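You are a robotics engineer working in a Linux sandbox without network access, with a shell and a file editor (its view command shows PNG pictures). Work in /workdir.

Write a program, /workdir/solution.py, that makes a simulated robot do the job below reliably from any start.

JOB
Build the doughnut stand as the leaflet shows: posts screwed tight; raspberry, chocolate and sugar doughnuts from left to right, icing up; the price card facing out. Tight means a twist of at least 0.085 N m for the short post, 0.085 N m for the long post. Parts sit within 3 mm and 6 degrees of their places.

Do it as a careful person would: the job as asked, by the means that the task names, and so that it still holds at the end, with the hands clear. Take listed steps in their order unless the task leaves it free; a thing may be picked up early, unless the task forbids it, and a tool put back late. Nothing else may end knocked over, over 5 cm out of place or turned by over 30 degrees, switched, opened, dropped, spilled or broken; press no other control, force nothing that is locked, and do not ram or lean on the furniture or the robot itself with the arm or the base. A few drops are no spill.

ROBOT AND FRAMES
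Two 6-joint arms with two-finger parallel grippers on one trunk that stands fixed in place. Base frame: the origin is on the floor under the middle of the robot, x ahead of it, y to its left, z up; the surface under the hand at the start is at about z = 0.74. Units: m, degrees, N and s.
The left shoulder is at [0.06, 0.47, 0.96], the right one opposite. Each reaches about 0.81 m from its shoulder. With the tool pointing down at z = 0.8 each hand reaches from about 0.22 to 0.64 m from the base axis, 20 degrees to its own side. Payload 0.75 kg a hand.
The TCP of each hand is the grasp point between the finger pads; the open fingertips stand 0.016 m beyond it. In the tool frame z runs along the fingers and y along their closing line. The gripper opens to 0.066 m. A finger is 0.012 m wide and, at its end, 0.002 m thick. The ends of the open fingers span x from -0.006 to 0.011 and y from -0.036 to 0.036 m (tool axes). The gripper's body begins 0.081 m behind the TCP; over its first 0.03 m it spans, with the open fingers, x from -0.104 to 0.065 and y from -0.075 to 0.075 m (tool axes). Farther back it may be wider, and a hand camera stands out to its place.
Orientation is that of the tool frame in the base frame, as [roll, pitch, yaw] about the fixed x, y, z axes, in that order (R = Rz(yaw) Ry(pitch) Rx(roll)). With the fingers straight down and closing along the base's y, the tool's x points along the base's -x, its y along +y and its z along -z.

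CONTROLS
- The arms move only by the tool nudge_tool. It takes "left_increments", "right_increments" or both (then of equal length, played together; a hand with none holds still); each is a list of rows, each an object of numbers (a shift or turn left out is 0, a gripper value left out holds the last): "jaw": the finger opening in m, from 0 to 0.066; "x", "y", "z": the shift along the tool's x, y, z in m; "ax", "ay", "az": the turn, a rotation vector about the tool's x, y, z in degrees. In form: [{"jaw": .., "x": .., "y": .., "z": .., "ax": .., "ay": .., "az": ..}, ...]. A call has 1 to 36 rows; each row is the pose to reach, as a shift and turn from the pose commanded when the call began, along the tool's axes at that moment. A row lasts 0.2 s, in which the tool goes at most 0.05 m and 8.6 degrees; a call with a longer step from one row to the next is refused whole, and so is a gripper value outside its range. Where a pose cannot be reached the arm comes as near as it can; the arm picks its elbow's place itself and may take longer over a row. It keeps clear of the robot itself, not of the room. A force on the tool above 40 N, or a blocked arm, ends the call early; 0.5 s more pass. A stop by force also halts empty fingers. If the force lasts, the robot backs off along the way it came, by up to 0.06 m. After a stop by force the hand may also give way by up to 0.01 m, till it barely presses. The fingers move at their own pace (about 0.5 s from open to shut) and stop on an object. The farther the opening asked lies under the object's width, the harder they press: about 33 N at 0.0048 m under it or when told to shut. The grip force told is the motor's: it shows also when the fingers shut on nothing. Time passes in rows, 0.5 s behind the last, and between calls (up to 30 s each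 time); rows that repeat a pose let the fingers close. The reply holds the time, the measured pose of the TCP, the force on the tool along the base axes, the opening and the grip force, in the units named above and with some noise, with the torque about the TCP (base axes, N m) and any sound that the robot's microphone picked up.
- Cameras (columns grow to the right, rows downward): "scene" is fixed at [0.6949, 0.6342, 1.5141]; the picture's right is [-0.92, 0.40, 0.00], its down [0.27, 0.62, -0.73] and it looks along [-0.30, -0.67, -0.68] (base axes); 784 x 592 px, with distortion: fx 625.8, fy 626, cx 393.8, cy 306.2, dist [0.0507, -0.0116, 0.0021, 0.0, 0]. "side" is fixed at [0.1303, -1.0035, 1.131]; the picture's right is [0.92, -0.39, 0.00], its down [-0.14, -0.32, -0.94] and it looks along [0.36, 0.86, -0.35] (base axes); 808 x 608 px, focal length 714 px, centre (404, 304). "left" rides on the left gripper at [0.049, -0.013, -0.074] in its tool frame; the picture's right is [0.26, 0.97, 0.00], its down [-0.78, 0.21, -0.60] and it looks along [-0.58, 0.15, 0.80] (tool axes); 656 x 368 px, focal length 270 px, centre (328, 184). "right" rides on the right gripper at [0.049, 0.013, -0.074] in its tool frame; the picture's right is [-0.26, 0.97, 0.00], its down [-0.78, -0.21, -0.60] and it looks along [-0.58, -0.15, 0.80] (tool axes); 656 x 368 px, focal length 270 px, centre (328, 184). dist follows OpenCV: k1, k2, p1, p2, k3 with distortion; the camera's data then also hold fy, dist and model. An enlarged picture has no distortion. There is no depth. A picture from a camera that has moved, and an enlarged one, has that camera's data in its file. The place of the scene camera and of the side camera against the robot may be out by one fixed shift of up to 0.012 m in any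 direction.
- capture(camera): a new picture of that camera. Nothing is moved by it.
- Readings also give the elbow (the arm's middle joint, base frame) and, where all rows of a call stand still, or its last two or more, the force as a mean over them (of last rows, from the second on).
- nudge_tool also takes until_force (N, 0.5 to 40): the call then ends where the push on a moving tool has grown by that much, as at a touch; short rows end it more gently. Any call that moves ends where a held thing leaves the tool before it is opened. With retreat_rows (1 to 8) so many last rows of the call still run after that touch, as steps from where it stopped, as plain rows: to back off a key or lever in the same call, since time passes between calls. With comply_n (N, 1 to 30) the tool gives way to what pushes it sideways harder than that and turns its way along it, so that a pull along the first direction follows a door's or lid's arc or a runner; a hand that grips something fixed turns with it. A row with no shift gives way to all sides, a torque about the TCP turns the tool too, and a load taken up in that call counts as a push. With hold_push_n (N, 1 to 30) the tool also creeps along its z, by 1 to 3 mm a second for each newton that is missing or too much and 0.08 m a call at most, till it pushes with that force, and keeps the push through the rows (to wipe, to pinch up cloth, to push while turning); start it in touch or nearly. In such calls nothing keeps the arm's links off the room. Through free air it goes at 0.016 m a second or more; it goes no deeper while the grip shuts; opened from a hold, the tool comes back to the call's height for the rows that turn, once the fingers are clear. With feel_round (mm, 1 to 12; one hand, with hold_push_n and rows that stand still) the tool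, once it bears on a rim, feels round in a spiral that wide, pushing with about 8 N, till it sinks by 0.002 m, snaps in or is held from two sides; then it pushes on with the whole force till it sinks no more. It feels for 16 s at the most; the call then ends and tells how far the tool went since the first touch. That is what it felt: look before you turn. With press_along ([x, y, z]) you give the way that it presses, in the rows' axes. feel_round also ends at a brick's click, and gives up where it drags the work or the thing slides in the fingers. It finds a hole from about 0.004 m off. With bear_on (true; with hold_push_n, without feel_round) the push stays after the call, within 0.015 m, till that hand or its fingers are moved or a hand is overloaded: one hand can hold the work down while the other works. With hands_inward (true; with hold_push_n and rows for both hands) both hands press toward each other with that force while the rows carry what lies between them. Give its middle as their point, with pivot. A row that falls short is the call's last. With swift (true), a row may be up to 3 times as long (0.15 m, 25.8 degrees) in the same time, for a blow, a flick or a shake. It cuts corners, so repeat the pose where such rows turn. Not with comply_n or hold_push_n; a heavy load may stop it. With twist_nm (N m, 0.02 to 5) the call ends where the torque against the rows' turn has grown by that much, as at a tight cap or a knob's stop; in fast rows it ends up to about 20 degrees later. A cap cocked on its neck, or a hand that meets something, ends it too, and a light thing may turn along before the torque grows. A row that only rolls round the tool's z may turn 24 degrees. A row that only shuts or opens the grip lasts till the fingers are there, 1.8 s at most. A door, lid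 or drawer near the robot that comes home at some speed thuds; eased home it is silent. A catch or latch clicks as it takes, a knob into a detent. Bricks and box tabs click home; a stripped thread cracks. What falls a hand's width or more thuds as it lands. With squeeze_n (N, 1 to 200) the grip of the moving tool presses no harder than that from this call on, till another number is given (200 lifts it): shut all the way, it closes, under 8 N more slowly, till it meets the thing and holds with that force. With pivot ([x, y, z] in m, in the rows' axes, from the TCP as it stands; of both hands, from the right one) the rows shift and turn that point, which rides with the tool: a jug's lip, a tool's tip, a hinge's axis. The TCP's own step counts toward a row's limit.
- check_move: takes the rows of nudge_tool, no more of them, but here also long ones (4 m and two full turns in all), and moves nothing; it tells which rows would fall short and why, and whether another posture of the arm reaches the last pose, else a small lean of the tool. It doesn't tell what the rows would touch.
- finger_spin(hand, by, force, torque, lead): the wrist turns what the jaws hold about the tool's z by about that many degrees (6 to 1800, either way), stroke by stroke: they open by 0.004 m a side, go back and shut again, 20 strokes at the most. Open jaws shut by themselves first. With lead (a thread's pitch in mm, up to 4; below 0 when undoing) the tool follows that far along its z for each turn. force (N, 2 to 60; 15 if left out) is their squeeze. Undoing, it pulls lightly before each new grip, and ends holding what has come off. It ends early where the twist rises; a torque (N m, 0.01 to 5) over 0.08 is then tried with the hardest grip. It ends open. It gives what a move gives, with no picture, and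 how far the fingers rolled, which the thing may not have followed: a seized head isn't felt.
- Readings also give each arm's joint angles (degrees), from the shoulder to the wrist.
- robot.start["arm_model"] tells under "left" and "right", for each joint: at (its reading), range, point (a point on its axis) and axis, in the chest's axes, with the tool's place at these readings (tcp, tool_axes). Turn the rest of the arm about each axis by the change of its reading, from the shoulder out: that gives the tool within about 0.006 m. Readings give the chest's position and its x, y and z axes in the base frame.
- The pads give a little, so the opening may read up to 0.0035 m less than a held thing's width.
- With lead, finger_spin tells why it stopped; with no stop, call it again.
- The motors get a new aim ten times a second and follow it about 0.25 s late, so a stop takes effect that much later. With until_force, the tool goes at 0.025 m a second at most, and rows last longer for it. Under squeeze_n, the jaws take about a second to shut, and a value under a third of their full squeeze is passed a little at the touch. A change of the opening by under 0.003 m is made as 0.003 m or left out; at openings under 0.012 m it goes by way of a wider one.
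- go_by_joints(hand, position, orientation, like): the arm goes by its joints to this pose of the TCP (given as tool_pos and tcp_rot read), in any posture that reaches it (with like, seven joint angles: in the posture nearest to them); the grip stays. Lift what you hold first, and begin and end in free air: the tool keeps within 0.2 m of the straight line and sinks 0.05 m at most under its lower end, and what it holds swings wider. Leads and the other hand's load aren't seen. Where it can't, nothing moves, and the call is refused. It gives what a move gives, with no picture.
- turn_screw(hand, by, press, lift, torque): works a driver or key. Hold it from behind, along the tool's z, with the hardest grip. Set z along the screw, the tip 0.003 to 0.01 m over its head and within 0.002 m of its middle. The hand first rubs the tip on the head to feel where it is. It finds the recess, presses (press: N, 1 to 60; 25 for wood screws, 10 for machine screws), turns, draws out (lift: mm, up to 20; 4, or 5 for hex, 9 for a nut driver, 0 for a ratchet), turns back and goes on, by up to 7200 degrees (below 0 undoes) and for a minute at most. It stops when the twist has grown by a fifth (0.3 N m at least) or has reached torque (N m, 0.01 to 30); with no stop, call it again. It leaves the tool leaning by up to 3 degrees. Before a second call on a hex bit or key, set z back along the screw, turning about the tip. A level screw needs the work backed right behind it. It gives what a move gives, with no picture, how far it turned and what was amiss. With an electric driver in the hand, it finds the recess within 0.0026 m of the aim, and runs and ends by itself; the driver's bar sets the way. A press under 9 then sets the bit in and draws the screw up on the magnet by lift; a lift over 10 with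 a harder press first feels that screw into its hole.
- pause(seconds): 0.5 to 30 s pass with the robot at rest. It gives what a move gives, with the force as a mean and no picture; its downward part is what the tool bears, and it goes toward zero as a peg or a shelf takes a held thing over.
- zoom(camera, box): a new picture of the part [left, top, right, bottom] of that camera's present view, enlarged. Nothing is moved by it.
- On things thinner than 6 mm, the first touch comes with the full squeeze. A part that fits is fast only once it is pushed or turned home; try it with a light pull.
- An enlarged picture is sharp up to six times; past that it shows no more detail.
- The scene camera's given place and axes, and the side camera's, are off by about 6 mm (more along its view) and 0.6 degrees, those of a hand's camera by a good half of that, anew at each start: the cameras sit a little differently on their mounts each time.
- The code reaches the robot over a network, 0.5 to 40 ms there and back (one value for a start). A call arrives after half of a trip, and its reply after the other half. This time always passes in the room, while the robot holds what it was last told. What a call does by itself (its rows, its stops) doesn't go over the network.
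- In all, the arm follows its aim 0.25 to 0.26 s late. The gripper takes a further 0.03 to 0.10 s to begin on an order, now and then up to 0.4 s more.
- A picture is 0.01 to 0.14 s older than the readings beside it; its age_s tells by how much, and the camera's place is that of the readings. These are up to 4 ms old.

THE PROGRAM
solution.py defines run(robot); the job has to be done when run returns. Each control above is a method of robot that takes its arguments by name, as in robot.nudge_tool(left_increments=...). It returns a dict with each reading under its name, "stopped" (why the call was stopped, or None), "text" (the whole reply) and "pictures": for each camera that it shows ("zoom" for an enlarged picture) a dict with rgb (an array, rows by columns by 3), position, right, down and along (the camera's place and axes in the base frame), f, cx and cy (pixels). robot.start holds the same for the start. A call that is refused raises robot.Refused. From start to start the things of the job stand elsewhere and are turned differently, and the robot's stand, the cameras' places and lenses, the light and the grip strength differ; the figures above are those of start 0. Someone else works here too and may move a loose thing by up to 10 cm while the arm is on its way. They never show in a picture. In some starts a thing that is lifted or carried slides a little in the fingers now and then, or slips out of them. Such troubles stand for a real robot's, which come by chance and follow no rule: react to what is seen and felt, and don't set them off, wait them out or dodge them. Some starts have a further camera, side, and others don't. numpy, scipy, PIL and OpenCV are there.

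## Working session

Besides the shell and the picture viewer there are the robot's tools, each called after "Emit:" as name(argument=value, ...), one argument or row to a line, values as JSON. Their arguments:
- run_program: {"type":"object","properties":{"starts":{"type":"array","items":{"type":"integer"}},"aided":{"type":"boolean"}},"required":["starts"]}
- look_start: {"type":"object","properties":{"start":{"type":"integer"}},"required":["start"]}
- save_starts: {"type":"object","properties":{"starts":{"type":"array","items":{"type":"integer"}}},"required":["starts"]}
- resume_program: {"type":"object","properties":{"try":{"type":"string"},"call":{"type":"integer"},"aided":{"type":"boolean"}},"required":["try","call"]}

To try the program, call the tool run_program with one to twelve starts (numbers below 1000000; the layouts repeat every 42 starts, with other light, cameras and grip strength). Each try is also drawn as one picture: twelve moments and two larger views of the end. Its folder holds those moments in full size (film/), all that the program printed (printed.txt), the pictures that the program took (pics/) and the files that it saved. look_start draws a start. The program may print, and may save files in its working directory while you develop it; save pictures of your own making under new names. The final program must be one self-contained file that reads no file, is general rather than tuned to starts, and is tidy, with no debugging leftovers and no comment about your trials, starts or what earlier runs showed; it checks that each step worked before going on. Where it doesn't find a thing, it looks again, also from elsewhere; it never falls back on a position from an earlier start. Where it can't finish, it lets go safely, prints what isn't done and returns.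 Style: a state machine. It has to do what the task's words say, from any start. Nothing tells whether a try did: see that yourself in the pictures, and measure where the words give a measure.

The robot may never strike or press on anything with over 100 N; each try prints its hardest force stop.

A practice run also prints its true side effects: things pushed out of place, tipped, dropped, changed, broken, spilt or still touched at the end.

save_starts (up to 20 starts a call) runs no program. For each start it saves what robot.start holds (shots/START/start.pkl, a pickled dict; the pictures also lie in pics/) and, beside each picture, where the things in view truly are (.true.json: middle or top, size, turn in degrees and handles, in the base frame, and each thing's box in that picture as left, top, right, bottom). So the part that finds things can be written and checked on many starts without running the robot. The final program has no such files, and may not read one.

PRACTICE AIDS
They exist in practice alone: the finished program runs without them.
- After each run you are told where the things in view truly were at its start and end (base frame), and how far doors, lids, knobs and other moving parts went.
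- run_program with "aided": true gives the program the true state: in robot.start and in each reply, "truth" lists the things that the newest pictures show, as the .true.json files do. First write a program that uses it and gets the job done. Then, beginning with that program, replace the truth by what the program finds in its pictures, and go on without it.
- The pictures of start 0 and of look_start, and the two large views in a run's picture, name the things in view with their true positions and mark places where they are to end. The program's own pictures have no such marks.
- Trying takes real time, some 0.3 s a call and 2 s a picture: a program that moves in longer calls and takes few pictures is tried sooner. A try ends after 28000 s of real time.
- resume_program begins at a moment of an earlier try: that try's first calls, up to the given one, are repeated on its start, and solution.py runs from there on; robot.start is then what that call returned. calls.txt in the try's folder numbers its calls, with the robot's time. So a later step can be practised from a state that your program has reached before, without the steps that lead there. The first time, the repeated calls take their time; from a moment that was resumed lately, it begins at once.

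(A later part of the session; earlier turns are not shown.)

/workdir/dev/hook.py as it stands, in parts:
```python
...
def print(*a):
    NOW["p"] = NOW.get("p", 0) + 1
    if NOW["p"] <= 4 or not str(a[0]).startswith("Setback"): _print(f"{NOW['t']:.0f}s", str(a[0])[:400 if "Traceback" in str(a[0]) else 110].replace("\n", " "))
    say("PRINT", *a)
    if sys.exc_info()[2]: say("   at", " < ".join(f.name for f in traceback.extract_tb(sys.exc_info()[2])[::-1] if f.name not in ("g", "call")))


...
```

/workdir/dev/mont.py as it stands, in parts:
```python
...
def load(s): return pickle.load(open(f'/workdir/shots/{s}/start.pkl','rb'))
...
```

Emit:
run_program(
  starts=[71,73,84,86,89,92,95,96],
  aided=true,
)

```text
start 71: the program ran to its end; ended at 1789 s after 1173 calls; force stops 0; side effects: none; picture: runs/058_start71/film.png
truly, at the start (base frame, m): marble stand base middle [0.492, 0.099, 0.762], turned -84.0 degrees; price card middle [0.363, 0.382, 0.775], turned -82.0 degrees; slate disc middle [0.654, 0.242, 0.744], turned 149.0 degrees; mini raspberry doughnut middle [0.47, -0.266, 0.756], turned 105.0 degrees; mini raspberry doughnut middle [0.634, -0.222, 0.756], turned 172.0 degrees; mini raspberry doughnut middle [0.413, -0.419, 0.755], turned -21.0 degrees; slate disc middle [0.342, 0.252, 0.744], turned 98.0 degrees; mini chocolate doughnut middle [0.389, -0.332, 0.756], turned -2.0 degrees; mini chocolate doughnut middle [0.543, -0.159, 0.756], turned 13.0 degrees; mini chocolate doughnut middle [0.574, -0.326, 0.756], turned 80.0 degrees; mini chocolate doughnut middle [0.448, -0.184, 0.756], turned 147.0 degrees; slate disc middle [0.409, 0.474, 0.744], turned 97.0 degrees; mini sugar doughnut middle [0.492,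 -0.348, 0.756], turned -146.0 degrees; mini sugar doughnut middle [0.693, -0.316, 0.756], turned 85.0 degrees; mini sugar doughnut middle [0.552, -0.244, 0.756], turned -12.0 degrees; short post middle [0.539, 0.429, 0.79], turned -119.0 degrees
truly, at the end (base frame, m): marble stand base middle [0.452, 0.172, 0.762], turned -94.0 degrees; price card middle [0.405, 0.175, 0.791], turned -94.0 degrees; slate disc middle [0.469, 0.087, 0.772], turned -155.0 degrees; mini raspberry doughnut middle [0.48, 0.255, 0.787], turned 120.0 degrees; mini raspberry doughnut middle [0.48, 0.256, 0.808], turned -133.0 degrees; mini raspberry doughnut middle [0.48, 0.255, 0.829], turned 27.0 degrees; slate disc middle [0.474, 0.171, 0.772], turned 95.0 degrees; mini chocolate doughnut middle [0.474, 0.171, 0.808], turned 55.0 degrees; mini chocolate doughnut middle [0.475, 0.172, 0.85], turned 59.0 degrees; mini chocolate doughnut middle [0.474, 0.17, 0.829], turned -173.0 degrees; mini chocolate doughnut middle [0.474, 0.171, 0.787], turned -176.0 degrees; slate disc middle [0.48, 0.256, 0.772], turned 43.0 degrees; mini sugar doughnut middle [0.469, 0.086, 0.829], turned 1.0 degrees; mini sugar doughnut middle [0.47, 0.087, 0.787], turned 128.0 degrees; mini sugar doughnut middle [0.468, 0.087, 0.808], turned 144.0 degrees; short post middle [0.469, 0.086, 0.819], turned -144.0 degrees
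1068s Setback in DOUGHNUTS: the raspberry is not where it was
1789s The doughnut stand is built.
calls 1173 t 1789.3 views 212 cpu 90 MB 496

start 73: the program ran to its end; ended at 1887 s after 1298 calls; force stops 0; side effects: none; picture: runs/058_start73/film.png
truly, at the start (base frame, m): marble stand base middle [0.521, -0.025, 0.762], turned -55.0 degrees; price card middle [0.313, 0.256, 0.775], turned -85.0 degrees; slate disc middle [0.397, 0.254, 0.744], turned -161.0 degrees; mini raspberry doughnut middle [0.392, -0.361, 0.756], turned 90.0 degrees; mini raspberry doughnut middle [0.562, -0.36, 0.756], turned 157.0 degrees; mini raspberry doughnut middle [0.335, -0.577, 0.75], turned -160.0 degrees; slate disc middle [0.328, 0.133, 0.744], turned 13.0 degrees; mini chocolate doughnut middle [0.298, -0.356, 0.756], turned -29.0 degrees; mini chocolate doughnut middle [0.477, -0.276, 0.756], turned -2.0 degrees; mini chocolate doughnut middle [0.477, -0.446, 0.756], turned 65.0 degrees; mini chocolate doughnut middle [0.392, -0.276, 0.756], turned 132.0 degrees; slate disc middle [0.3, 0.362, 0.744], turned -25.0 degrees; mini sugar doughnut middle [0.392, -0.446, 0.756], turned -161.0 degrees; mini sugar doughnut middle [0.722, -0.459, 0.75], turned -31.0 degrees; mini sugar doughnut middle [0.477, -0.361, 0.756], turned -27.0 degrees; short post middle [0.538, 0.273, 0.79], turned -91.0 degrees
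truly, at the end (base frame, m): marble stand base middle [0.352, 0.018, 0.762], turned -68.0 degrees; price card middle [0.308, 0.0, 0.791], turned -68.0 degrees; slate disc middle [0.373, 0.027, 0.772], turned 61.0 degrees; mini raspberry doughnut middle [0.34, 0.105, 0.787], turned 83.0 degrees; mini raspberry doughnut middle [0.341, 0.105, 0.808], turned -172.0 degrees; mini raspberry doughnut middle [0.34, 0.105, 0.829], turned -93.0 degrees; slate disc middle [0.406, -0.052, 0.772], turned -97.0 degrees; mini chocolate doughnut middle [0.373, 0.027, 0.85], turned -45.0 degrees; mini chocolate doughnut middle [0.373, 0.025, 0.829], turned 22.0 degrees; mini chocolate doughnut middle [0.372, 0.028, 0.808], turned 129.0 degrees; mini chocolate doughnut middle [0.372, 0.026, 0.787], turned 167.0 degrees; slate disc middle [0.341, 0.105, 0.772], turned -63.0 degrees; mini sugar doughnut middle [0.405, -0.054, 0.808], turned -68.0 degrees; mini sugar doughnut middle [0.405, -0.052, 0.829], turned 35.0 degrees; mini sugar doughnut middle [0.405, -0.051, 0.787], turned 46.0 degrees; short post middle [0.341, 0.105, 0.819], turned -146.0 degrees
483s Setback in DISCS: the disc is not where it was
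1887s The doughnut stand is built.
calls 1298 t 1886.8 views 206 cpu 99 MB 496

start 84: the program ran to its end; ended at 1773 s after 1195 calls; force stops 0; side effects: none; picture: runs/058_start84/film.png
truly, at the start (base frame, m): marble stand base middle [0.43, -0.06, 0.762], turned -79.0 degrees; price card middle [0.292, 0.256, 0.775], turned -67.0 degrees; slate disc middle [0.318, 0.363, 0.744], turned -24.0 degrees; mini raspberry doughnut middle [0.407, -0.419, 0.756], turned 86.0 degrees; mini raspberry doughnut middle [0.653, -0.346, 0.75], turned 78.0 degrees; mini raspberry doughnut middle [0.283, -0.552, 0.754], turned -113.0 degrees; slate disc middle [0.572, 0.033, 0.744], turned 9.0 degrees; mini chocolate doughnut middle [0.322, -0.436, 0.756], turned 80.0 degrees; mini chocolate doughnut middle [0.497, -0.34, 0.756], turned -6.0 degrees; mini chocolate doughnut middle [0.486, -0.509, 0.756], turned 61.0 degrees; mini chocolate doughnut middle [0.412, -0.334, 0.756], turned 128.0 degrees; slate disc middle [0.289, 0.062, 0.744], turned -77.0 degrees; mini sugar doughnut middle [0.401, -0.503, 0.756], turned -165.0 degrees; mini sugar doughnut middle [0.57, -0.515, 0.756], turned -98.0 degrees; mini sugar doughnut middle [0.491, -0.424, 0.756], turned -31.0 degrees; short post middle [0.433, 0.268, 0.79], turned -83.0 degrees
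truly, at the end (base frame, m): marble stand base middle [0.359, 0.015, 0.762], turned -63.0 degrees; price card middle [0.316, -0.007, 0.791], turned -63.0 degrees; slate disc middle [0.339, 0.101, 0.772], turned -27.0 degrees; mini raspberry doughnut middle [0.34, 0.101, 0.787], turned 113.0 degrees; mini raspberry doughnut middle [0.34, 0.1, 0.829], turned 169.0 degrees; mini raspberry doughnut middle [0.34, 0.099, 0.808], turned 54.0 degrees; slate disc middle [0.418, -0.05, 0.772], turned -8.0 degrees; mini chocolate doughnut middle [0.379, 0.024, 0.85], turned 81.0 degrees; mini chocolate doughnut middle [0.379, 0.024, 0.808], turned 25.0 degrees; mini chocolate doughnut middle [0.379, 0.026, 0.829], turned 91.0 degrees; mini chocolate doughnut middle [0.379, 0.025, 0.787], turned 100.0 degrees; slate disc middle [0.378, 0.025, 0.772], turned -63.0 degrees; mini sugar doughnut middle [0.418, -0.053, 0.787], turned -66.0 degrees; mini sugar doughnut middle [0.418, -0.051, 0.808], turned 0.0 degrees; mini sugar doughnut middle [0.418, -0.05, 0.829], turned 45.0 degrees; short post middle [0.34, 0.1, 0.819], turned -130.0 degrees
1174s Setback in DOUGHNUTS: the raspberry is not where it was
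1773s The doughnut stand is built.
calls 1195 t 1773.2 views 206 cpu 91 MB 496

start 86: the program ran to its end; ended at 1978 s after 1327 calls; force stops 0; side effects: mini sugar is still touched; picture: runs/058_start86/film.png
truly, at the start (base frame, m): marble stand base middle [0.555, -0.068, 0.762], turned 82.0 degrees; price card middle [0.289, 0.238, 0.775], turned -103.0 degrees; slate disc middle [0.336, 0.082, 0.744], turned -154.0 degrees; mini raspberry doughnut middle [0.402, -0.399, 0.756], turned 85.0 degrees; mini raspberry doughnut middle [0.607, -0.439, 0.756], turned 170.0 degrees; mini raspberry doughnut middle [0.292, -0.539, 0.753], turned -75.0 degrees; slate disc middle [0.456, 0.287, 0.744], turned -85.0 degrees; mini chocolate doughnut middle [0.318, -0.392, 0.756], turned -74.0 degrees; mini chocolate doughnut middle [0.494, -0.321, 0.756], turned -7.0 degrees; mini chocolate doughnut middle [0.48, -0.491, 0.756], turned 60.0 degrees; mini chocolate doughnut middle [0.409, -0.314, 0.756], turned 127.0 degrees; slate disc middle [0.415, 0.396, 0.744], turned -167.0 degrees; mini sugar doughnut middle [0.394, -0.527, 0.756], turned -79.0 degrees; mini sugar doughnut middle [0.587, -0.543, 0.756], turned 42.0 degrees; mini sugar doughnut middle [0.487, -0.406, 0.756], turned -32.0 degrees; short post middle [0.621, 0.241, 0.79], turned -101.0 degrees
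truly, at the end (base frame, m): marble stand base middle [0.412, 0.094, 0.762], turned 61.0 degrees; price card middle [0.289, 0.238, 0.775], turned -103.0 degrees; slate disc middle [0.351, 0.031, 0.772], turned -114.0 degrees; mini raspberry doughnut middle [0.349, 0.028, 0.808], turned 96.0 degrees; mini raspberry doughnut middle [0.352, 0.03, 0.787], turned -134.0 degrees; mini raspberry doughnut middle [0.352, 0.029, 0.829], turned 60.0 degrees; slate disc middle [0.434, 0.179, 0.772], turned -84.0 degrees; mini chocolate doughnut middle [0.394, 0.105, 0.808], turned 15.0 degrees; mini chocolate doughnut middle [0.393, 0.105, 0.829], turned 81.0 degrees; mini chocolate doughnut middle [0.393, 0.105, 0.85], turned 170.0 degrees; mini chocolate doughnut middle [0.393, 0.106, 0.787], turned -159.0 degrees; slate disc middle [0.392, 0.105, 0.772], turned 154.0 degrees; mini sugar doughnut middle [0.394, -0.526, 0.756], turned -79.0 degrees; mini sugar doughnut middle [0.257, -0.573, 1.047], turned 92.0 degrees; mini sugar doughnut middle [0.434, 0.18, 0.787], turned 51.0 degrees; short post middle [0.352, 0.03, 0.819], turned -134.0 degrees
395s Setback in DISCS: the left arm was stopped: stopped in row 5 (left hand): the held thing left the tool; the co
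1896s Setback in DOUGHNUTS: there is no room to set the sugar down
1908s Setback in RECOVER: there is no spot for the sugar
1914s Setback in RECOVER: there is no spot for the sugar
1978s Not done: 2 sugar doughnuts are not on their post. Not done: the price card is not in its slot. Not done: the 
calls 1327 t 1977.6 views 226 cpu 117 MB 543

start 89: the program ran to its end; ended at 1931 s after 1228 calls; force stops 0; side effects: none; picture: runs/058_start89/film.png
truly, at the start (base frame, m): marble stand base middle [0.427, 0.074, 0.762], turned -59.0 degrees; price card middle [0.356, 0.316, 0.775], turned -105.0 degrees; slate disc middle [0.513, 0.502, 0.744], turned 26.0 degrees; mini raspberry doughnut middle [0.472, -0.222, 0.756], turned 90.0 degrees; mini raspberry doughnut middle [0.706, -0.252, 0.752], turned -166.0 degrees; mini raspberry doughnut middle [0.399, -0.399, 0.75], turned -65.0 degrees; slate disc middle [0.41, 0.496, 0.744], turned -145.0 degrees; mini chocolate doughnut middle [0.387, -0.222, 0.756], turned -69.0 degrees; mini chocolate doughnut middle [0.557, -0.137, 0.756], turned -2.0 degrees; mini chocolate doughnut middle [0.557, -0.307, 0.756], turned 65.0 degrees; mini chocolate doughnut middle [0.472, -0.137, 0.756], turned 132.0 degrees; slate disc middle [0.615, 0.153, 0.744], turned 87.0 degrees; mini sugar doughnut middle [0.472, -0.307, 0.756], turned -161.0 degrees; mini sugar doughnut middle [0.688, -0.354, 0.754], turned -101.0 degrees; mini sugar doughnut middle [0.557, -0.222, 0.756], turned -27.0 degrees; short post middle [0.606, 0.376, 0.79], turned -91.0 degrees
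truly, at the end (base frame, m): marble stand base middle [0.367, 0.063, 0.762], turned -83.0 degrees; price card middle [0.32, 0.058, 0.791], turned -83.0 degrees; slate disc middle [0.379, 0.15, 0.772], turned -28.0 degrees; mini raspberry doughnut middle [0.38, 0.15, 0.787], turned 18.0 degrees; mini raspberry doughnut middle [0.379, 0.151, 0.829], turned -116.0 degrees; mini raspberry doughnut middle [0.38, 0.15, 0.808], turned -129.0 degrees; slate disc middle [0.389, 0.066, 0.772], turned -179.0 degrees; mini chocolate doughnut middle [0.389, 0.064, 0.85], turned -81.0 degrees; mini chocolate doughnut middle [0.389, 0.066, 0.808], turned 15.0 degrees; mini chocolate doughnut middle [0.388, 0.065, 0.829], turned 110.0 degrees; mini chocolate doughnut middle [0.389, 0.066, 0.787], turned 158.0 degrees; slate disc middle [0.399, -0.019, 0.772], turned 46.0 degrees; mini sugar doughnut middle [0.399, -0.019, 0.787], turned -113.0 degrees; mini sugar doughnut middle [0.399, -0.019, 0.829], turned -11.0 degrees; mini sugar doughnut middle [0.399, -0.018, 0.808], turned 19.0 degrees; short post middle [0.379, 0.15, 0.819], turned -164.0 degrees
302s Setback in DISCS: the disc is not where it was
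439s Setback in DISCS: the fingers missed the disc
1931s The doughnut stand is built.
calls 1228 t 1931.4 views 252 cpu 91 MB 496

start 92: the program ran to its end; ended at 1872 s after 1198 calls; force stops 0; side effects: none; picture: runs/058_start92/film.png
truly, at the start (base frame, m): marble stand base middle [0.473, -0.047, 0.762], turned 1.0 degrees; price card middle [0.352, 0.331, 0.775], turned -61.0 degrees; slate disc middle [0.362, 0.13, 0.744], turned 28.0 degrees; mini raspberry doughnut middle [0.398, -0.275, 0.756], turned 90.0 degrees; mini raspberry doughnut middle [0.568, -0.275, 0.756], turned 157.0 degrees; mini raspberry doughnut middle [0.389, -0.5, 0.75], turned 55.0 degrees; slate disc middle [0.525, 0.113, 0.744], turned -130.0 degrees; mini chocolate doughnut middle [0.313, -0.275, 0.756], turned -69.0 degrees; mini chocolate doughnut middle [0.481, -0.177, 0.756], turned -174.0 degrees; mini chocolate doughnut middle [0.483, -0.36, 0.756], turned 65.0 degrees; mini chocolate doughnut middle [0.398, -0.19, 0.756], turned 132.0 degrees; slate disc middle [0.264, 0.028, 0.744], turned -37.0 degrees; mini sugar doughnut middle [0.381, -0.381, 0.756], turned -180.0 degrees; mini sugar doughnut middle [0.712, -0.296, 0.75], turned -152.0 degrees; mini sugar doughnut middle [0.483, -0.275, 0.756], turned -27.0 degrees; short post middle [0.581, 0.282, 0.79], turned -67.0 degrees
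truly, at the end (base frame, m): marble stand base middle [0.422, 0.096, 0.762], turned 10.0 degrees; price card middle [0.43, 0.048, 0.791], turned 11.0 degrees; slate disc middle [0.418, 0.117, 0.772], turned -12.0 degrees; mini raspberry doughnut middle [0.335, 0.103, 0.808], turned -157.0 degrees; mini raspberry doughnut middle [0.334, 0.102, 0.787], turned -160.0 degrees; mini raspberry doughnut middle [0.334, 0.103, 0.829], turned -115.0 degrees; slate disc middle [0.334, 0.103, 0.772], turned -139.0 degrees; mini chocolate doughnut middle [0.418, 0.117, 0.808], turned -8.0 degrees; mini chocolate doughnut middle [0.417, 0.118, 0.829], turned -123.0 degrees; mini chocolate doughnut middle [0.417, 0.117, 0.85], turned 70.0 degrees; mini chocolate doughnut middle [0.417, 0.116, 0.787], turned -169.0 degrees; slate disc middle [0.501, 0.134, 0.772], turned -142.0 degrees; mini sugar doughnut middle [0.505, 0.134, 0.808], turned 148.0 degrees; mini sugar doughnut middle [0.499, 0.132, 0.829], turned -6.0 degrees; mini sugar doughnut middle [0.502, 0.132, 0.787], turned -57.0 degrees; short post middle [0.334, 0.102, 0.819], turned -133.0 degrees
252s Setback in PLACE_BASE: the right arm was stopped: stopped in row 18 (right hand): the held thing left the tool
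1872s The doughnut stand is built.
calls 1198 t 1872.4 views 216 cpu 102 MB 496

start 95: the program ran to its end; ended at 1784 s after 1170 calls; force stops 0; side effects: none; picture: runs/058_start95/film.png
truly, at the start (base frame, m): marble stand base middle [0.51, 0.03, 0.762], turned 18.0 degrees; price card middle [0.32, 0.208, 0.775], turned -121.0 degrees; slate disc middle [0.614, 0.288, 0.744], turned 62.0 degrees; mini raspberry doughnut middle [0.383, -0.304, 0.756], turned 90.0 degrees; mini raspberry doughnut middle [0.56, -0.278, 0.756], turned -10.0 degrees; mini raspberry doughnut middle [0.283, -0.427, 0.756], turned -114.0 degrees; slate disc middle [0.42, 0.282, 0.744], turned -115.0 degrees; mini chocolate doughnut middle [0.298, -0.303, 0.756], turned -69.0 degrees; mini chocolate doughnut middle [0.468, -0.219, 0.756], turned -2.0 degrees; mini chocolate doughnut middle [0.467, -0.389, 0.756], turned 65.0 degrees; mini chocolate doughnut middle [0.383, -0.219, 0.756], turned 132.0 degrees; slate disc middle [0.294, 0.031, 0.744], turned 121.0 degrees; mini sugar doughnut middle [0.382, -0.389, 0.756], turned -161.0 degrees; mini sugar doughnut middle [0.728, -0.239, 0.75], turned 4.0 degrees; mini sugar doughnut middle [0.468, -0.304, 0.756], turned -27.0 degrees; short post middle [0.519, 0.308, 0.79], turned -97.0 degrees
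truly, at the end (base frame, m): marble stand base middle [0.393, 0.073, 0.762], turned 4.0 degrees; price card middle [0.397, 0.025, 0.791], turned 4.0 degrees; slate disc middle [0.476, 0.101, 0.772], turned -45.0 degrees; mini raspberry doughnut middle [0.308, 0.089, 0.829], turned 111.0 degrees; mini raspberry doughnut middle [0.307, 0.089, 0.787], turned 33.0 degrees; mini raspberry doughnut middle [0.307, 0.09, 0.808], turned -127.0 degrees; slate disc middle [0.307, 0.089, 0.772], turned -141.0 degrees; mini chocolate doughnut middle [0.392, 0.096, 0.808], turned -13.0 degrees; mini chocolate doughnut middle [0.391, 0.095, 0.829], turned 43.0 degrees; mini chocolate doughnut middle [0.392, 0.096, 0.85], turned 120.0 degrees; mini chocolate doughnut middle [0.391, 0.095, 0.787], turned -177.0 degrees; slate disc middle [0.392, 0.095, 0.772], turned 86.0 degrees; mini sugar doughnut middle [0.476, 0.101, 0.808], turned 174.0 degrees; mini sugar doughnut middle [0.476, 0.102, 0.829], turned 108.0 degrees; mini sugar doughnut middle [0.477, 0.1, 0.787], turned -53.0 degrees; short post middle [0.307, 0.089, 0.819], turned -154.0 degrees
312s Setback in DISCS: the disc is not where it was
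593s Setback in POSTS: the short post is not where it was
1784s The doughnut stand is built.
calls 1170 t 1783.7 views 230 cpu 97 MB 496

start 96: the program ran to its end; ended at 2175 s after 1386 calls; force stops 0; side effects: none; picture: runs/058_start96/film.png
truly, at the start (base frame, m): marble stand base middle [0.474, 0.026, 0.762], turned 93.0 degrees; price card middle [0.361, 0.228, 0.775], turned -99.0 degrees; slate disc middle [0.349, 0.076, 0.744], turned -79.0 degrees; mini raspberry doughnut middle [0.47, -0.322, 0.756], turned 102.0 degrees; mini raspberry doughnut middle [0.649, -0.254, 0.756], turned -104.0 degrees; mini raspberry doughnut middle [0.342, -0.499, 0.75], turned 170.0 degrees; slate disc middle [0.663, -0.086, 0.744], turned -143.0 degrees; mini chocolate doughnut middle [0.387, -0.34, 0.756], turned -57.0 degrees; mini chocolate doughnut middle [0.535, -0.22, 0.756], turned 10.0 degrees; mini chocolate doughnut middle [0.572, -0.386, 0.756], turned 77.0 degrees; mini chocolate doughnut middle [0.452, -0.239, 0.756], turned 144.0 degrees; slate disc middle [0.692, 0.301, 0.744], turned -41.0 degrees; mini sugar doughnut middle [0.489, -0.405, 0.756], turned -149.0 degrees; mini sugar doughnut middle [0.693, -0.412, 0.754], turned -95.0 degrees; mini sugar doughnut middle [0.553, -0.303, 0.756], turned -15.0 degrees; short post middle [0.553, 0.281, 0.79], turned -123.0 degrees
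truly, at the end (base frame, m): marble stand base middle [0.357, 0.034, 0.762], turned 91.0 degrees; price card middle [0.405, 0.034, 0.791], turned 91.0 degrees; slate disc middle [0.336, -0.051, 0.772], turned -44.0 degrees; mini raspberry doughnut middle [0.335, -0.05, 0.808], turned 114.0 degrees; mini raspberry doughnut middle [0.336, -0.05, 0.829], turned -73.0 degrees; mini raspberry doughnut middle [0.336, -0.049, 0.787], turned -120.0 degrees; slate disc middle [0.333, 0.12, 0.772], turned -124.0 degrees; mini chocolate doughnut middle [0.337, 0.034, 0.808], turned -39.0 degrees; mini chocolate doughnut middle [0.335, 0.036, 0.85], turned -11.0 degrees; mini chocolate doughnut middle [0.334, 0.031, 0.829], turned 69.0 degrees; mini chocolate doughnut middle [0.336, 0.035, 0.787], turned 159.0 degrees; slate disc middle [0.335, 0.034, 0.772], turned -65.0 degrees; mini sugar doughnut middle [0.334, 0.119, 0.808], turned 124.0 degrees; mini sugar doughnut middle [0.335, 0.118, 0.829], turned -13.0 degrees; mini sugar doughnut middle [0.335, 0.119, 0.787], turned 23.0 degrees; short post middle [0.336, -0.051, 0.819], turned -151.0 degrees
337s Setback in DISCS: the left arm was stopped: stopped in row 17 (left hand): the held thing left the tool; the c
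498s Setback in DISCS: the disc is not where it was
610s Setback in DISCS: no disc can be brought to the stand
722s Setback in DISCS: the disc is not where it was
2176s The doughnut stand is built.
calls 1386 t 2175.5 views 305 cpu 116 MB 496
```

```bash
cd /workdir/dev; python3 judge.py 058 | cut -c1-250; cat > t138.py <<'EOF'
import pickle,numpy as np,glob,sys
# moves of rings that already lie on a stack, and the call in which they happen
for d in sorted(sum((glob.glob(f'/workdir/runs/{a}*') for a in sys.argv[1:]),[])):
    try: log=pickle.load(open(d+'/log.pkl','rb'))
    except: continue
    prev=None;pr={}
    for e in log:
        if e['kind']!='call' or not e.get('truth'):continue
        c=[x for x in e['truth'] if 'dough' in x['name'] and 0.783<x['centre'][2]<0.87]
        r=e['reply']
        if prev:
            for x in c:
                p=np.array(x['centre'])
                o=[y for y in prev if np.linalg.norm(np.array(y['centre'])-p)<0.008]
                above=[y for y in c if np.linalg.norm(np.array(y['centre'])-p-(0,0,0.025))<0.012]
                if o and above and np.linalg.norm(np.array(o[0]['centre'])[:2]-p[:2])>0.0015:
                    h='left' if 'left_increments' in e['kw'] else 'right'
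                    a0=[y for y in prev if np.linalg.norm(np.array(y['centre'])-p-(0,0,0.025))<0.018]
                    print(d[-11:],e['n'],x['name'][5:9],o[0]['centre'],'->',x['centre'],'above',a0 and (a0[0]['centre'],a0[0]['tilt']),'->',above[0]['centre'],h,r.get(h+'_tcp_rot'),pr.get(h+'_opening'),r.get(h+'_opening'))
        prev=c
        if 't' in r:pr=r
EOF
python3 t138.py 057 058
```

```text
058_start71 OK  sb 1 | rasp 0.6 0.4 0.6 | choc 0.3 0.3 0.7 1.6 | sugar 1.5 1.0 0.4 post 819 | card 0.9 z791 yaw 0 t0 | tw [0.085, 0.085, 0.085] t 1789.3
058_start73 OK  sb 1 | rasp 0.9 0.1 0.9 post 819 | choc 0.9 1.5 1.6 0.5 | sugar 1.3 1.7 0.3 | card 0.5 z791 yaw 0 t0 | tw [0.085, 0.085, 0.085] t 1886.8
058_start84 OK  sb 1 | rasp 0.5 1.6 0.7 post 819 | choc 0.7 1.2 1.2 1.2 | sugar 2.7 0.7 0.6 | card 0.3 z791 yaw 0 t0 | tw [0.085, 0.085, 0.085] t 1773.2
058_start86 BAD sb 12 | rasp 0.7 3.5 1.5 post 819 | choc 1.3 1.6 0.6 0.6 | sugar 1.0 3.0 -- | card -- | tw [0.085, 0.085, 0.085] t 1977.6
058_start89 OK  sb 2 | rasp 1.2 1.2 1.0 post 819 | choc 0.2 0.2 1.2 1.8 | sugar 0.2 0.8 0.2 | card 1.1 z791 yaw 0 t0 | tw [0.085, 0.085, 0.085] t 1931.4
058_start92 OK  sb 1 | rasp 0.7 0.9 0.4 post 819 | choc 1.7 0.3 1.3 1.1 | sugar 1.3 3.6 2.7 | card 0.8 z791 yaw 1 t0 | tw [0.085, 0.085, 0.085] t 1872.4
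058_start95 OK  sb 2 | rasp 0.1 1.0 1.1 post 819 | choc 0.7 1.1 0.7 1.1 | sugar 1.3 0.1 1.1 | card 0.7 z791 yaw 0 t0 | tw [0.085, 0.085, 0.085] t 1783.7
058_start96 OK  sb 4 | rasp 2.1 1.6 1.1 post 819 | choc 1.6 2.0 3.0 2.2 | sugar 1.8 0.8 2.2 | card 0.8 z791 yaw 0 t0 | tw [0.085, 0.085, 0.085] t 2175.5
057_start69 983 choc [0.416, 0.127, 0.808] -> [0.414, 0.13, 0.808] above ([0.416, 0.128, 0.832], 1) -> [0.417, 0.13, 0.829] left [175.4, 19.9, 133.7] 0.0483 0.0659
058_start86 930 rasp [0.351, 0.03, 0.808] -> [0.35, 0.028, 0.808] above ([0.351, 0.03, 0.842], 26) -> [0.354, 0.031, 0.829] right [-178.5, 5.9, -124.9] 0.0496 0.0498
058_start92 1136 suga [0.5, 0.132, 0.808] -> [0.505, 0.134, 0.808] above ([0.504, 0.133, 0.836], 0) -> [0.499, 0.132, 0.829] left [-179.6, 11.4, 63.7] 0.048 0.0659
058_start96 1164 choc [0.334, 0.035, 0.829] -> [0.334, 0.031, 0.829] above ([0.336, 0.034, 0.85], 0) -> [0.334, 0.033, 0.856] right [-179.7, 10.4, -150.4] 0.0655 0.051
058_start96 1164 choc [0.334, 0.035, 0.787] -> [0.336, 0.035, 0.787] above ([0.336, 0.034, 0.808], 0) -> [0.337, 0.034, 0.808] right [-179.7, 10.4, -150.4] 0.0655 0.051
```

```bash
cd /workdir/dev; cat > t139.py <<'EOF'
import pickle,numpy as np,sys
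d,a,b,kind=sys.argv[1],int(sys.argv[2]),int(sys.argv[3]),sys.argv[4]
log=pickle.load(open(f'/workdir/runs/{d}/log.pkl','rb'))
for e in log:
    if e['kind']!='call' or not a<=e['n']<=b:continue
    c=sorted([tuple(int(round(v*1e3)) for v in x['centre'])+(x['tilt'],) for x in e.get('truth') or [] if kind in x['name'] and 0.76<x['centre'][2]],key=lambda c:c[2])
    r=e['reply'];h='left' if 'left_increments' in e['kw'] or e['kw'].get('hand')=='left' else 'right'
    print(e['n'],e['name'][:5],*([r.get('t')]+[r.get(h+k) for k in('_tool_pos','_tcp_rot','_opening')] if 't' in r else []),c)
EOF
python3 t139.py 058_start92 1122 1146 sugar; python3 t139.py 058_start86 919 940 rasp; python3 t139.py 058_start96 1150 1185 choc; cd ..; for s in "92 1122 1146" "86 919 940" "96 1150 1185"; do set -- $s; echo; awk -v a=$2 -v b=$3 '{n=substr($2,2)+0} n>=a&&n<=b' runs/058_start$1/trace.txt | grep -v 'veins\|== call' | cut -c1-170; done
```

```text
1122 nudge 1768.0 [0.2838, -0.0757, 0.7658] [-177.7, 10.4, 114.0] 0.0478 [(502, 132, 787, 0), (500, 132, 808, 0)]
1123 nudge 1769.6 [0.2854, -0.0773, 0.7941] [-177.9, 11.0, 113.9] 0.048 [(285, -75, 779, 1), (502, 132, 787, 0), (500, 132, 808, 0)]
1124 captu [(285, -75, 779, 1), (502, 132, 787, 0), (500, 132, 808, 0)]
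1125 nudge 1774.4 [0.4997, 0.1299, 0.9019] [-179.3, 12.0, 63.7] 0.048 [(502, 132, 787, 0), (500, 132, 808, 0), (501, 132, 887, 0)]
1126 captu [(502, 132, 787, 0), (500, 132, 808, 0), (501, 132, 887, 0)]
1127 nudge 1775.7 [0.5003, 0.131, 0.8925] [-179.0, 11.7, 63.7] 0.048 [(502, 132, 787, 0), (500, 132, 808, 0), (502, 133, 878, 1)]
1128 nudge 1777.2 [0.501, 0.1311, 0.8587] [-179.2, 11.6, 63.6] 0.048 [(502, 132, 787, 0), (500, 132, 808, 0), (503, 134, 844, 0)]
1129 nudge 1778.8 [0.5006, 0.1316, 0.8461] [-178.8, 11.6, 63.9] 0.048 [(502, 132, 787, 0), (500, 132, 808, 0), (502, 134, 832, 1)]
1130 nudge 1779.5 [0.5008, 0.1315, 0.8489] [-179.4, 11.7, 63.8] 0.048 [(502, 132, 787, 0), (500, 132, 808, 0), (502, 134, 834, 0)]
1131 nudge 1780.5 [0.5024, 0.1307, 0.8522] [-179.4, 11.5, 63.6] 0.048 [(502, 132, 787, 0), (500, 132, 808, 0), (504, 133, 838, 0)]
1132 nudge 1781.2 [0.501, 0.129, 0.8501] [-179.5, 11.6, 63.6] 0.0479 [(502, 132, 787, 0), (500, 132, 808, 0), (502, 131, 836, 0)]
1133 nudge 1782.0 [0.5008, 0.1289, 0.85] [-179.4, 11.6, 63.6] 0.048 [(502, 132, 787, 0), (500, 132, 808, 0), (502, 131, 835, 0)]
1134 nudge 1782.7 [0.5012, 0.1314, 0.8468] [-179.2, 11.6, 64.0] 0.048 [(502, 132, 787, 0), (500, 132, 808, 0), (503, 134, 832, 0)]
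1135 nudge 1783.5 [0.5021, 0.1301, 0.851] [-179.5, 11.6, 63.7] 0.048 [(502, 132, 787, 0), (500, 132, 808, 0), (504, 133, 836, 0)]
1136 nudge 1784.8 [0.5029, 0.1304, 0.8509] [-179.6, 11.4, 63.7] 0.0659 [(502, 132, 787, 0), (505, 134, 808, 0), (499, 132, 829, 0)]
1137 nudge 1786.2 [0.5056, 0.1367, 0.883] [-179.7, 10.9, 63.4] 0.0659 [(502, 132, 787, 0), (505, 134, 808, 0), (499, 132, 829, 0)]
1138 nudge 1788.6 [0.4929, 0.1074, 0.882] [179.0, -15.1, 48.4] 0.0659 [(502, 132, 787, 0), (505, 134, 808, 0), (499, 132, 829, 0)]
1139 captu [(502, 132, 787, 0), (505, 134, 808, 0), (499, 132, 829, 0)]
1140 nudge 1794.9 [0.3285, 0.3271, 0.8659] [-170.9, 3.7, -145.3] 0.035 [(502, 132, 787, 0), (505, 134, 808, 0), (499, 132, 829, 0)]
1141 captu [(502, 132, 787, 0), (505, 134, 808, 0), (499, 132, 829, 0)]
1142 nudge 1797.7 [0.3269, 0.3383, 0.8632] [-177.2, 9.6, 164.3] 0.035 [(502, 132, 787, 0), (505, 134, 808, 0), (499, 132, 829, 0)]
1143 captu [(502, 132, 787, 0), (505, 134, 808, 0), (499, 132, 829, 0)]
1144 nudge 1800.3 [0.3511, 0.3278, 0.8641] [-178.7, 0.7, 124.2] 0.035 [(502, 132, 787, 0), (505, 134, 808, 0), (499, 132, 829, 0)]
1145 captu [(502, 132, 787, 0), (505, 134, 808, 0), (499, 132, 829, 0)]
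1146 nudge 1802.2 [0.3516, 0.3305, 0.8266] [-178.8, 0.6, 123.4] 0.035 [(502, 132, 787, 0), (505, 134, 808, 0), (499, 132, 829, 0)]
919 nudge 1297.2 [0.2922, -0.5427, 0.7621] [179.8, 0.4, 94.1] 0.0655 [(352, 30, 787, 0), (351, 30, 808, 0)]
920 nudge 1300.2 [0.2932, -0.5436, 0.7621] [179.6, 0.5, 94.5] 0.0507 [(352, 30, 787, 0), (351, 30, 808, 0)]
921 nudge 1301.7 [0.2914, -0.5445, 0.7866] [-180.0, 0.3, 95.0] 0.0503 [(292, -541, 776, 4), (352, 30, 787, 0), (351, 30, 808, 0)]
922 captu [(292, -541, 776, 4), (352, 30, 787, 0), (351, 30, 808, 0)]
923 nudge 1308.3 [0.344, 0.0373, 0.896] [-178.3, 6.6, -124.6] 0.0503 [(352, 30, 787, 0), (351, 30, 808, 0), (343, 33, 886, 3)]
924 captu [(352, 30, 787, 0), (351, 30, 808, 0), (343, 33, 886, 3)]
925 nudge 1309.8 [0.3492, 0.0332, 0.8859] [-178.0, 6.5, -124.2] 0.0503 [(352, 30, 787, 0), (351, 30, 808, 0), (348, 29, 876, 3)]
926 nudge 1310.5 [0.3499, 0.0321, 0.883] [-178.0, 6.2, -124.6] 0.0503 [(352, 30, 787, 0), (351, 30, 808, 0), (349, 28, 873, 3)]
927 nudge 1311.2 [0.35, 0.0321, 0.883] [-178.0, 6.2, -124.6] 0.0503 [(352, 30, 787, 0), (351, 30, 808, 0), (349, 28, 873, 3)]
928 nudge 1311.9 [0.3499, 0.0316, 0.8829] [-178.0, 6.0, -124.6] 0.0503 [(352, 30, 787, 0), (351, 30, 808, 0), (349, 27, 873, 3)]
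929 nudge 1313.4 [0.3503, 0.0309, 0.849] [-178.4, 5.9, -124.7] 0.0496 [(352, 30, 787, 0), (351, 30, 808, 0), (351, 30, 842, 26)]
930 nudge 1314.7 [0.3519, 0.0314, 0.8381] [-178.5, 5.9, -124.9] 0.0498 [(352, 30, 787, 0), (350, 28, 808, 0), (354, 31, 829, 0)]
931 nudge 1315.4 [0.351, 0.0315, 0.8378] [-178.1, 5.7, -124.8] 0.0498 [(352, 30, 787, 0), (350, 28, 808, 0), (353, 31, 829, 0)]
932 nudge 1316.1 [0.351, 0.0314, 0.8378] [-178.1, 5.7, -124.8] 0.0498 [(352, 30, 787, 0), (350, 28, 808, 0), (353, 31, 829, 0)]
933 nudge 1316.8 [0.351, 0.0314, 0.8378] [-178.1, 5.7, -124.8] 0.0498 [(352, 30, 787, 0), (350, 28, 808, 0), (353, 31, 829, 0)]
934 nudge 1317.5 [0.3509, 0.0308, 0.8375] [-178.7, 5.3, -125.2] 0.0498 [(352, 30, 787, 0), (350, 28, 808, 0), (353, 31, 829, 0)]
935 nudge 1318.2 [0.3514, 0.0334, 0.8374] [-178.1, 6.0, -124.7] 0.0498 [(352, 30, 787, 0), (350, 28, 808, 0), (353, 33, 829, 0)]
936 nudge 1319.0 [0.35, 0.0329, 0.837] [-178.2, 5.6, -124.2] 0.0498 [(352, 30, 787, 0), (349, 28, 808, 0), (352, 32, 829, 0)]
937 nudge 1320.3 [0.349, 0.0303, 0.8348] [-178.2, 5.1, -124.6] 0.0658 [(352, 30, 787, 0), (349, 28, 808, 0), (352, 32, 829, 0)]
938 nudge 1321.6 [0.3439, 0.0278, 0.8736] [-178.0, 5.1, -124.9] 0.0658 [(352, 30, 787, 0), (349, 28, 808, 0), (352, 32, 829, 0)]
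939 nudge 1326.5 [0.3371, 0.0432, 0.8742] [179.2, -24.9, -12.9] 0.0658 [(352, 30, 787, 0), (349, 28, 808, 0), (352, 32, 829, 0)]
940 captu [(352, 30, 787, 0), (349, 28, 808, 0), (352, 32, 829, 0)]
1150 captu [(334, 35, 787, 0), (336, 34, 808, 0), (334, 35, 829, 0), (333, 37, 905, 1)]
1151 nudge 1777.4 [0.3359, 0.0372, 0.9098] [-179.5, 10.7, -139.2] 0.0496 [(334, 35, 787, 0), (336, 34, 808, 0), (334, 35, 829, 0), (334, 36, 897, 1)]
1152 nudge 1778.1 [0.3364, 0.0357, 0.9088] [-179.6, 10.6, -139.3] 0.0496 [(334, 35, 787, 0), (336, 34, 808, 0), (334, 35, 829, 0), (334, 35, 895, 1)]
1153 nudge 1779.8 [0.3358, 0.0372, 0.8772] [-179.7, 10.6, -138.9] 0.0496 [(334, 35, 787, 0), (336, 34, 808, 0), (334, 35, 829, 0), (334, 36, 864, 1)]
1154 nudge 1781.4 [0.3362, 0.0365, 0.8666] [-179.8, 10.7, -139.0] 0.0496 [(334, 35, 787, 0), (336, 34, 808, 0), (334, 35, 829, 0), (335, 35, 853, 1)]
1155 nudge 1782.1 [0.3368, 0.0353, 0.8666] [-179.7, 10.5, -139.1] 0.0496 [(334, 35, 787, 0), (336, 34, 808, 0), (334, 35, 829, 0), (335, 34, 853, 1)]
1156 nudge 1783.4 [0.3365, 0.0351, 0.866] [-179.8, 10.4, -139.2] 0.0655 [(334, 35, 787, 0), (336, 34, 808, 0), (334, 35, 829, 0), (336, 34, 850, 0)]
1157 nudge 1784.7 [0.3322, 0.0306, 0.9005] [-179.7, 10.5, -139.4] 0.0655 [(334, 35, 787, 0), (336, 34, 808, 0), (334, 35, 829, 0), (336, 34, 850, 0)]
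1158 nudge 1790.4 [0.3055, 0.0406, 0.9077] [179.8, -17.6, 14.3] 0.0655 [(334, 35, 787, 0), (336, 34, 808, 0), (334, 35, 829, 0), (336, 34, 850, 0)]
1159 captu [(334, 35, 787, 0), (336, 34, 808, 0), (334, 35, 829, 0), (336, 34, 850, 0)]
1160 nudge 1797.2 [0.3316, 0.0298, 0.903] [-179.5, 10.2, -150.6] 0.0655 [(334, 35, 787, 0), (336, 34, 808, 0), (334, 35, 829, 0), (336, 34, 850, 0)]
1161 captu [(334, 35, 787, 0), (336, 34, 808, 0), (334, 35, 829, 0), (336, 34, 850, 0)]
1162 nudge 1799.2 [0.3367, 0.033, 0.8728] [-179.6, 10.1, -150.6] 0.0655 [(334, 35, 787, 0), (336, 34, 808, 0), (334, 35, 829, 0), (336, 34, 850, 0)]
1163 nudge 1800.7 [0.3368, 0.0343, 0.8653] [-179.8, 10.2, -150.5] 0.0655 [(334, 35, 787, 0), (336, 34, 808, 0), (334, 35, 829, 0), (336, 34, 850, 0)]
1164 nudge 1803.5 [0.3369, 0.0342, 0.8642] [-179.7, 10.4, -150.4] 0.051 [(336, 35, 787, 0), (337, 34, 808, 0), (334, 31, 829, 0), (334, 33, 856, 17)]
1165 nudge 1804.9 [0.3365, 0.0336, 0.866] [-179.5, 10.1, -150.4] 0.0504 [(336, 35, 787, 0), (337, 34, 808, 0), (334, 31, 829, 0), (333, 32, 858, 17)]
1166 nudge 1805.7 [0.3361, 0.034, 0.8663] [-179.3, 10.3, -150.2] 0.0503 [(336, 35, 787, 0), (337, 34, 808, 0), (334, 31, 829, 0), (333, 33, 858, 17)]
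1167 nudge 1806.6 [0.3365, 0.0354, 0.8684] [-179.5, 10.5, -150.2] 0.0501 [(336, 35, 787, 0), (337, 34, 808, 0), (334, 31, 829, 0), (333, 34, 860, 17)]
1168 nudge 1807.9 [0.3364, 0.0362, 0.8684] [-179.7, 10.7, -150.3] 0.066 [(336, 35, 787, 0), (337, 34, 808, 0), (334, 31, 829, 0), (332, 35, 850, 0)]
1169 nudge 1809.2 [0.3316, 0.0329, 0.9024] [-179.8, 10.6, -150.4] 0.066 [(336, 35, 787, 0), (337, 34, 808, 0), (334, 31, 829, 0), (332, 35, 850, 0)]
1170 nudge 1815.3 [0.3058, 0.0404, 0.9095] [179.7, -17.6, 14.6] 0.066 [(336, 35, 787, 0), (337, 34, 808, 0), (334, 31, 829, 0), (332, 35, 850, 0)]
1171 captu [(336, 35, 787, 0), (337, 34, 808, 0), (334, 31, 829, 0), (332, 35, 850, 0)]
1172 nudge 1822.0 [0.328, 0.0304, 0.9019] [-179.5, 10.0, -150.5] 0.066 [(336, 35, 787, 0), (337, 34, 808, 0), (334, 31, 829, 0), (332, 35, 850, 0)]
1173 captu [(336, 35, 787, 0), (337, 34, 808, 0), (334, 31, 829, 0), (332, 35, 850, 0)]
1174 nudge 1823.9 [0.3324, 0.0342, 0.8712] [-179.2, 9.9, -150.3] 0.066 [(336, 35, 787, 0), (337, 34, 808, 0), (334, 31, 829, 0), (332, 35, 850, 0)]
1175 nudge 1825.2 [0.3335, 0.0358, 0.8652] [-179.4, 10.2, -150.3] 0.066 [(336, 35, 787, 0), (337, 34, 808, 0), (334, 31, 829, 0), (332, 35, 850, 0)]
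1176 nudge 1828.1 [0.3331, 0.0362, 0.8653] [-179.6, 10.1, -150.4] 0.0508 [(336, 35, 787, 0), (337, 34, 808, 0), (334, 31, 829, 0), (333, 36, 851, 0)]
1177 nudge 1829.0 [0.3363, 0.0362, 0.8709] [-179.7, 10.0, -150.3] 0.0507 [(336, 35, 787, 0), (337, 34, 808, 0), (334, 31, 829, 0), (336, 35, 856, 0)]
1178 nudge 1829.7 [0.3359, 0.036, 0.8674] [-179.8, 10.2, -150.3] 0.0507 [(336, 35, 787, 0), (337, 34, 808, 0), (334, 31, 829, 0), (336, 35, 853, 0)]
1179 nudge 1830.4 [0.336, 0.0355, 0.8695] [-179.6, 10.0, -150.3] 0.0507 [(336, 35, 787, 0), (337, 34, 808, 0), (334, 31, 829, 0), (336, 35, 855, 0)]
1180 nudge 1831.7 [0.3361, 0.036, 0.8696] [-179.8, 10.0, -150.3] 0.0657 [(336, 35, 787, 0), (337, 34, 808, 0), (334, 31, 829, 0), (335, 36, 850, 0)]
1181 nudge 1833.0 [0.3314, 0.0324, 0.9017] [-179.7, 9.8, -150.5] 0.0657 [(336, 35, 787, 0), (337, 34, 808, 0), (334, 31, 829, 0), (335, 36, 850, 0)]
1182 nudge 1839.1 [0.3053, 0.0403, 0.9093] [179.8, -17.5, 14.4] 0.0657 [(336, 35, 787, 0), (337, 34, 808, 0), (334, 31, 829, 0), (335, 36, 850, 0)]
1183 captu [(336, 35, 787, 0), (337, 34, 808, 0), (334, 31, 829, 0), (335, 36, 850, 0)]
1184 nudge 1853.3 [0.449, -0.0481, 0.8918] [-179.4, 9.6, -134.2] 0.0657 [(336, 35, 787, 0), (337, 34, 808, 0), (334, 31, 829, 0), (335, 36, 850, 0)]
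1185 captu [(336, 35, 787, 0), (337, 34, 808, 0), (334, 31, 829, 0), (335, 36, 850, 0)]

1770s c1124 v200    held sugar [-2.2 -0.4  0.4] [-0.  0. -0.] s0.99
1770s c1124 v200    picked True 0.048 3.9
1770s c1124 v200 thread_ring 2
1774s c1126 v201    held sugar [-0.5  0.1  0.4] [-0.  0. -0.] s0.85
1789s c1139 v202    stack 2 3 sugar [-1.3 -0.1] true [-2.4 -1.2]
1789s c1139 v202 pick left card [352. 332. 752.] tilt 0 az -60
1800s c1145 v205    fit card  [-1.6  2.9 -1.1  2.7  0.4 -0.8] s0.89

1302s c922 v153    held raspberry [-1.8 -0.   0.9] [-0.   0.1 -0. ] s0.90
1302s c922 v153    picked True 0.0503 3.1
1302s c922 v153 thread_ring 0
1308s c924 v154    held raspberry [-0.1 -0.   0.4] [-0.  0. -0.] s0.61
1326s c940 v155    stack 0 3 raspberry [0.4 2.7] true [0.5 1.6]

1776s c1150 v259    held chocolate [ 0.4 -0.1 -0.1] [ 0.  0. -0.] s0.38
1790s c1159 v260    stack 1 4 chocolate [ 1.2 -1.7] true [1.  0.2]
1804s c1164 v261    retaken True right tilt 10 0.051
1815s c1171 v262    stack 1 4 chocolate [-2.3 -0.2] true [-3.   1.2]
1828s c1176 v263    retaken True right tilt 10 0.0508
1839s c1183 v264    stack 1 4 chocolate [0.7 0.2] true [-0.   2.2]
1839s c1183 v264 ferry
1853s c1185 v265 pick right sugar [ 548. -304.  746.] tilt 20 az 20
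```

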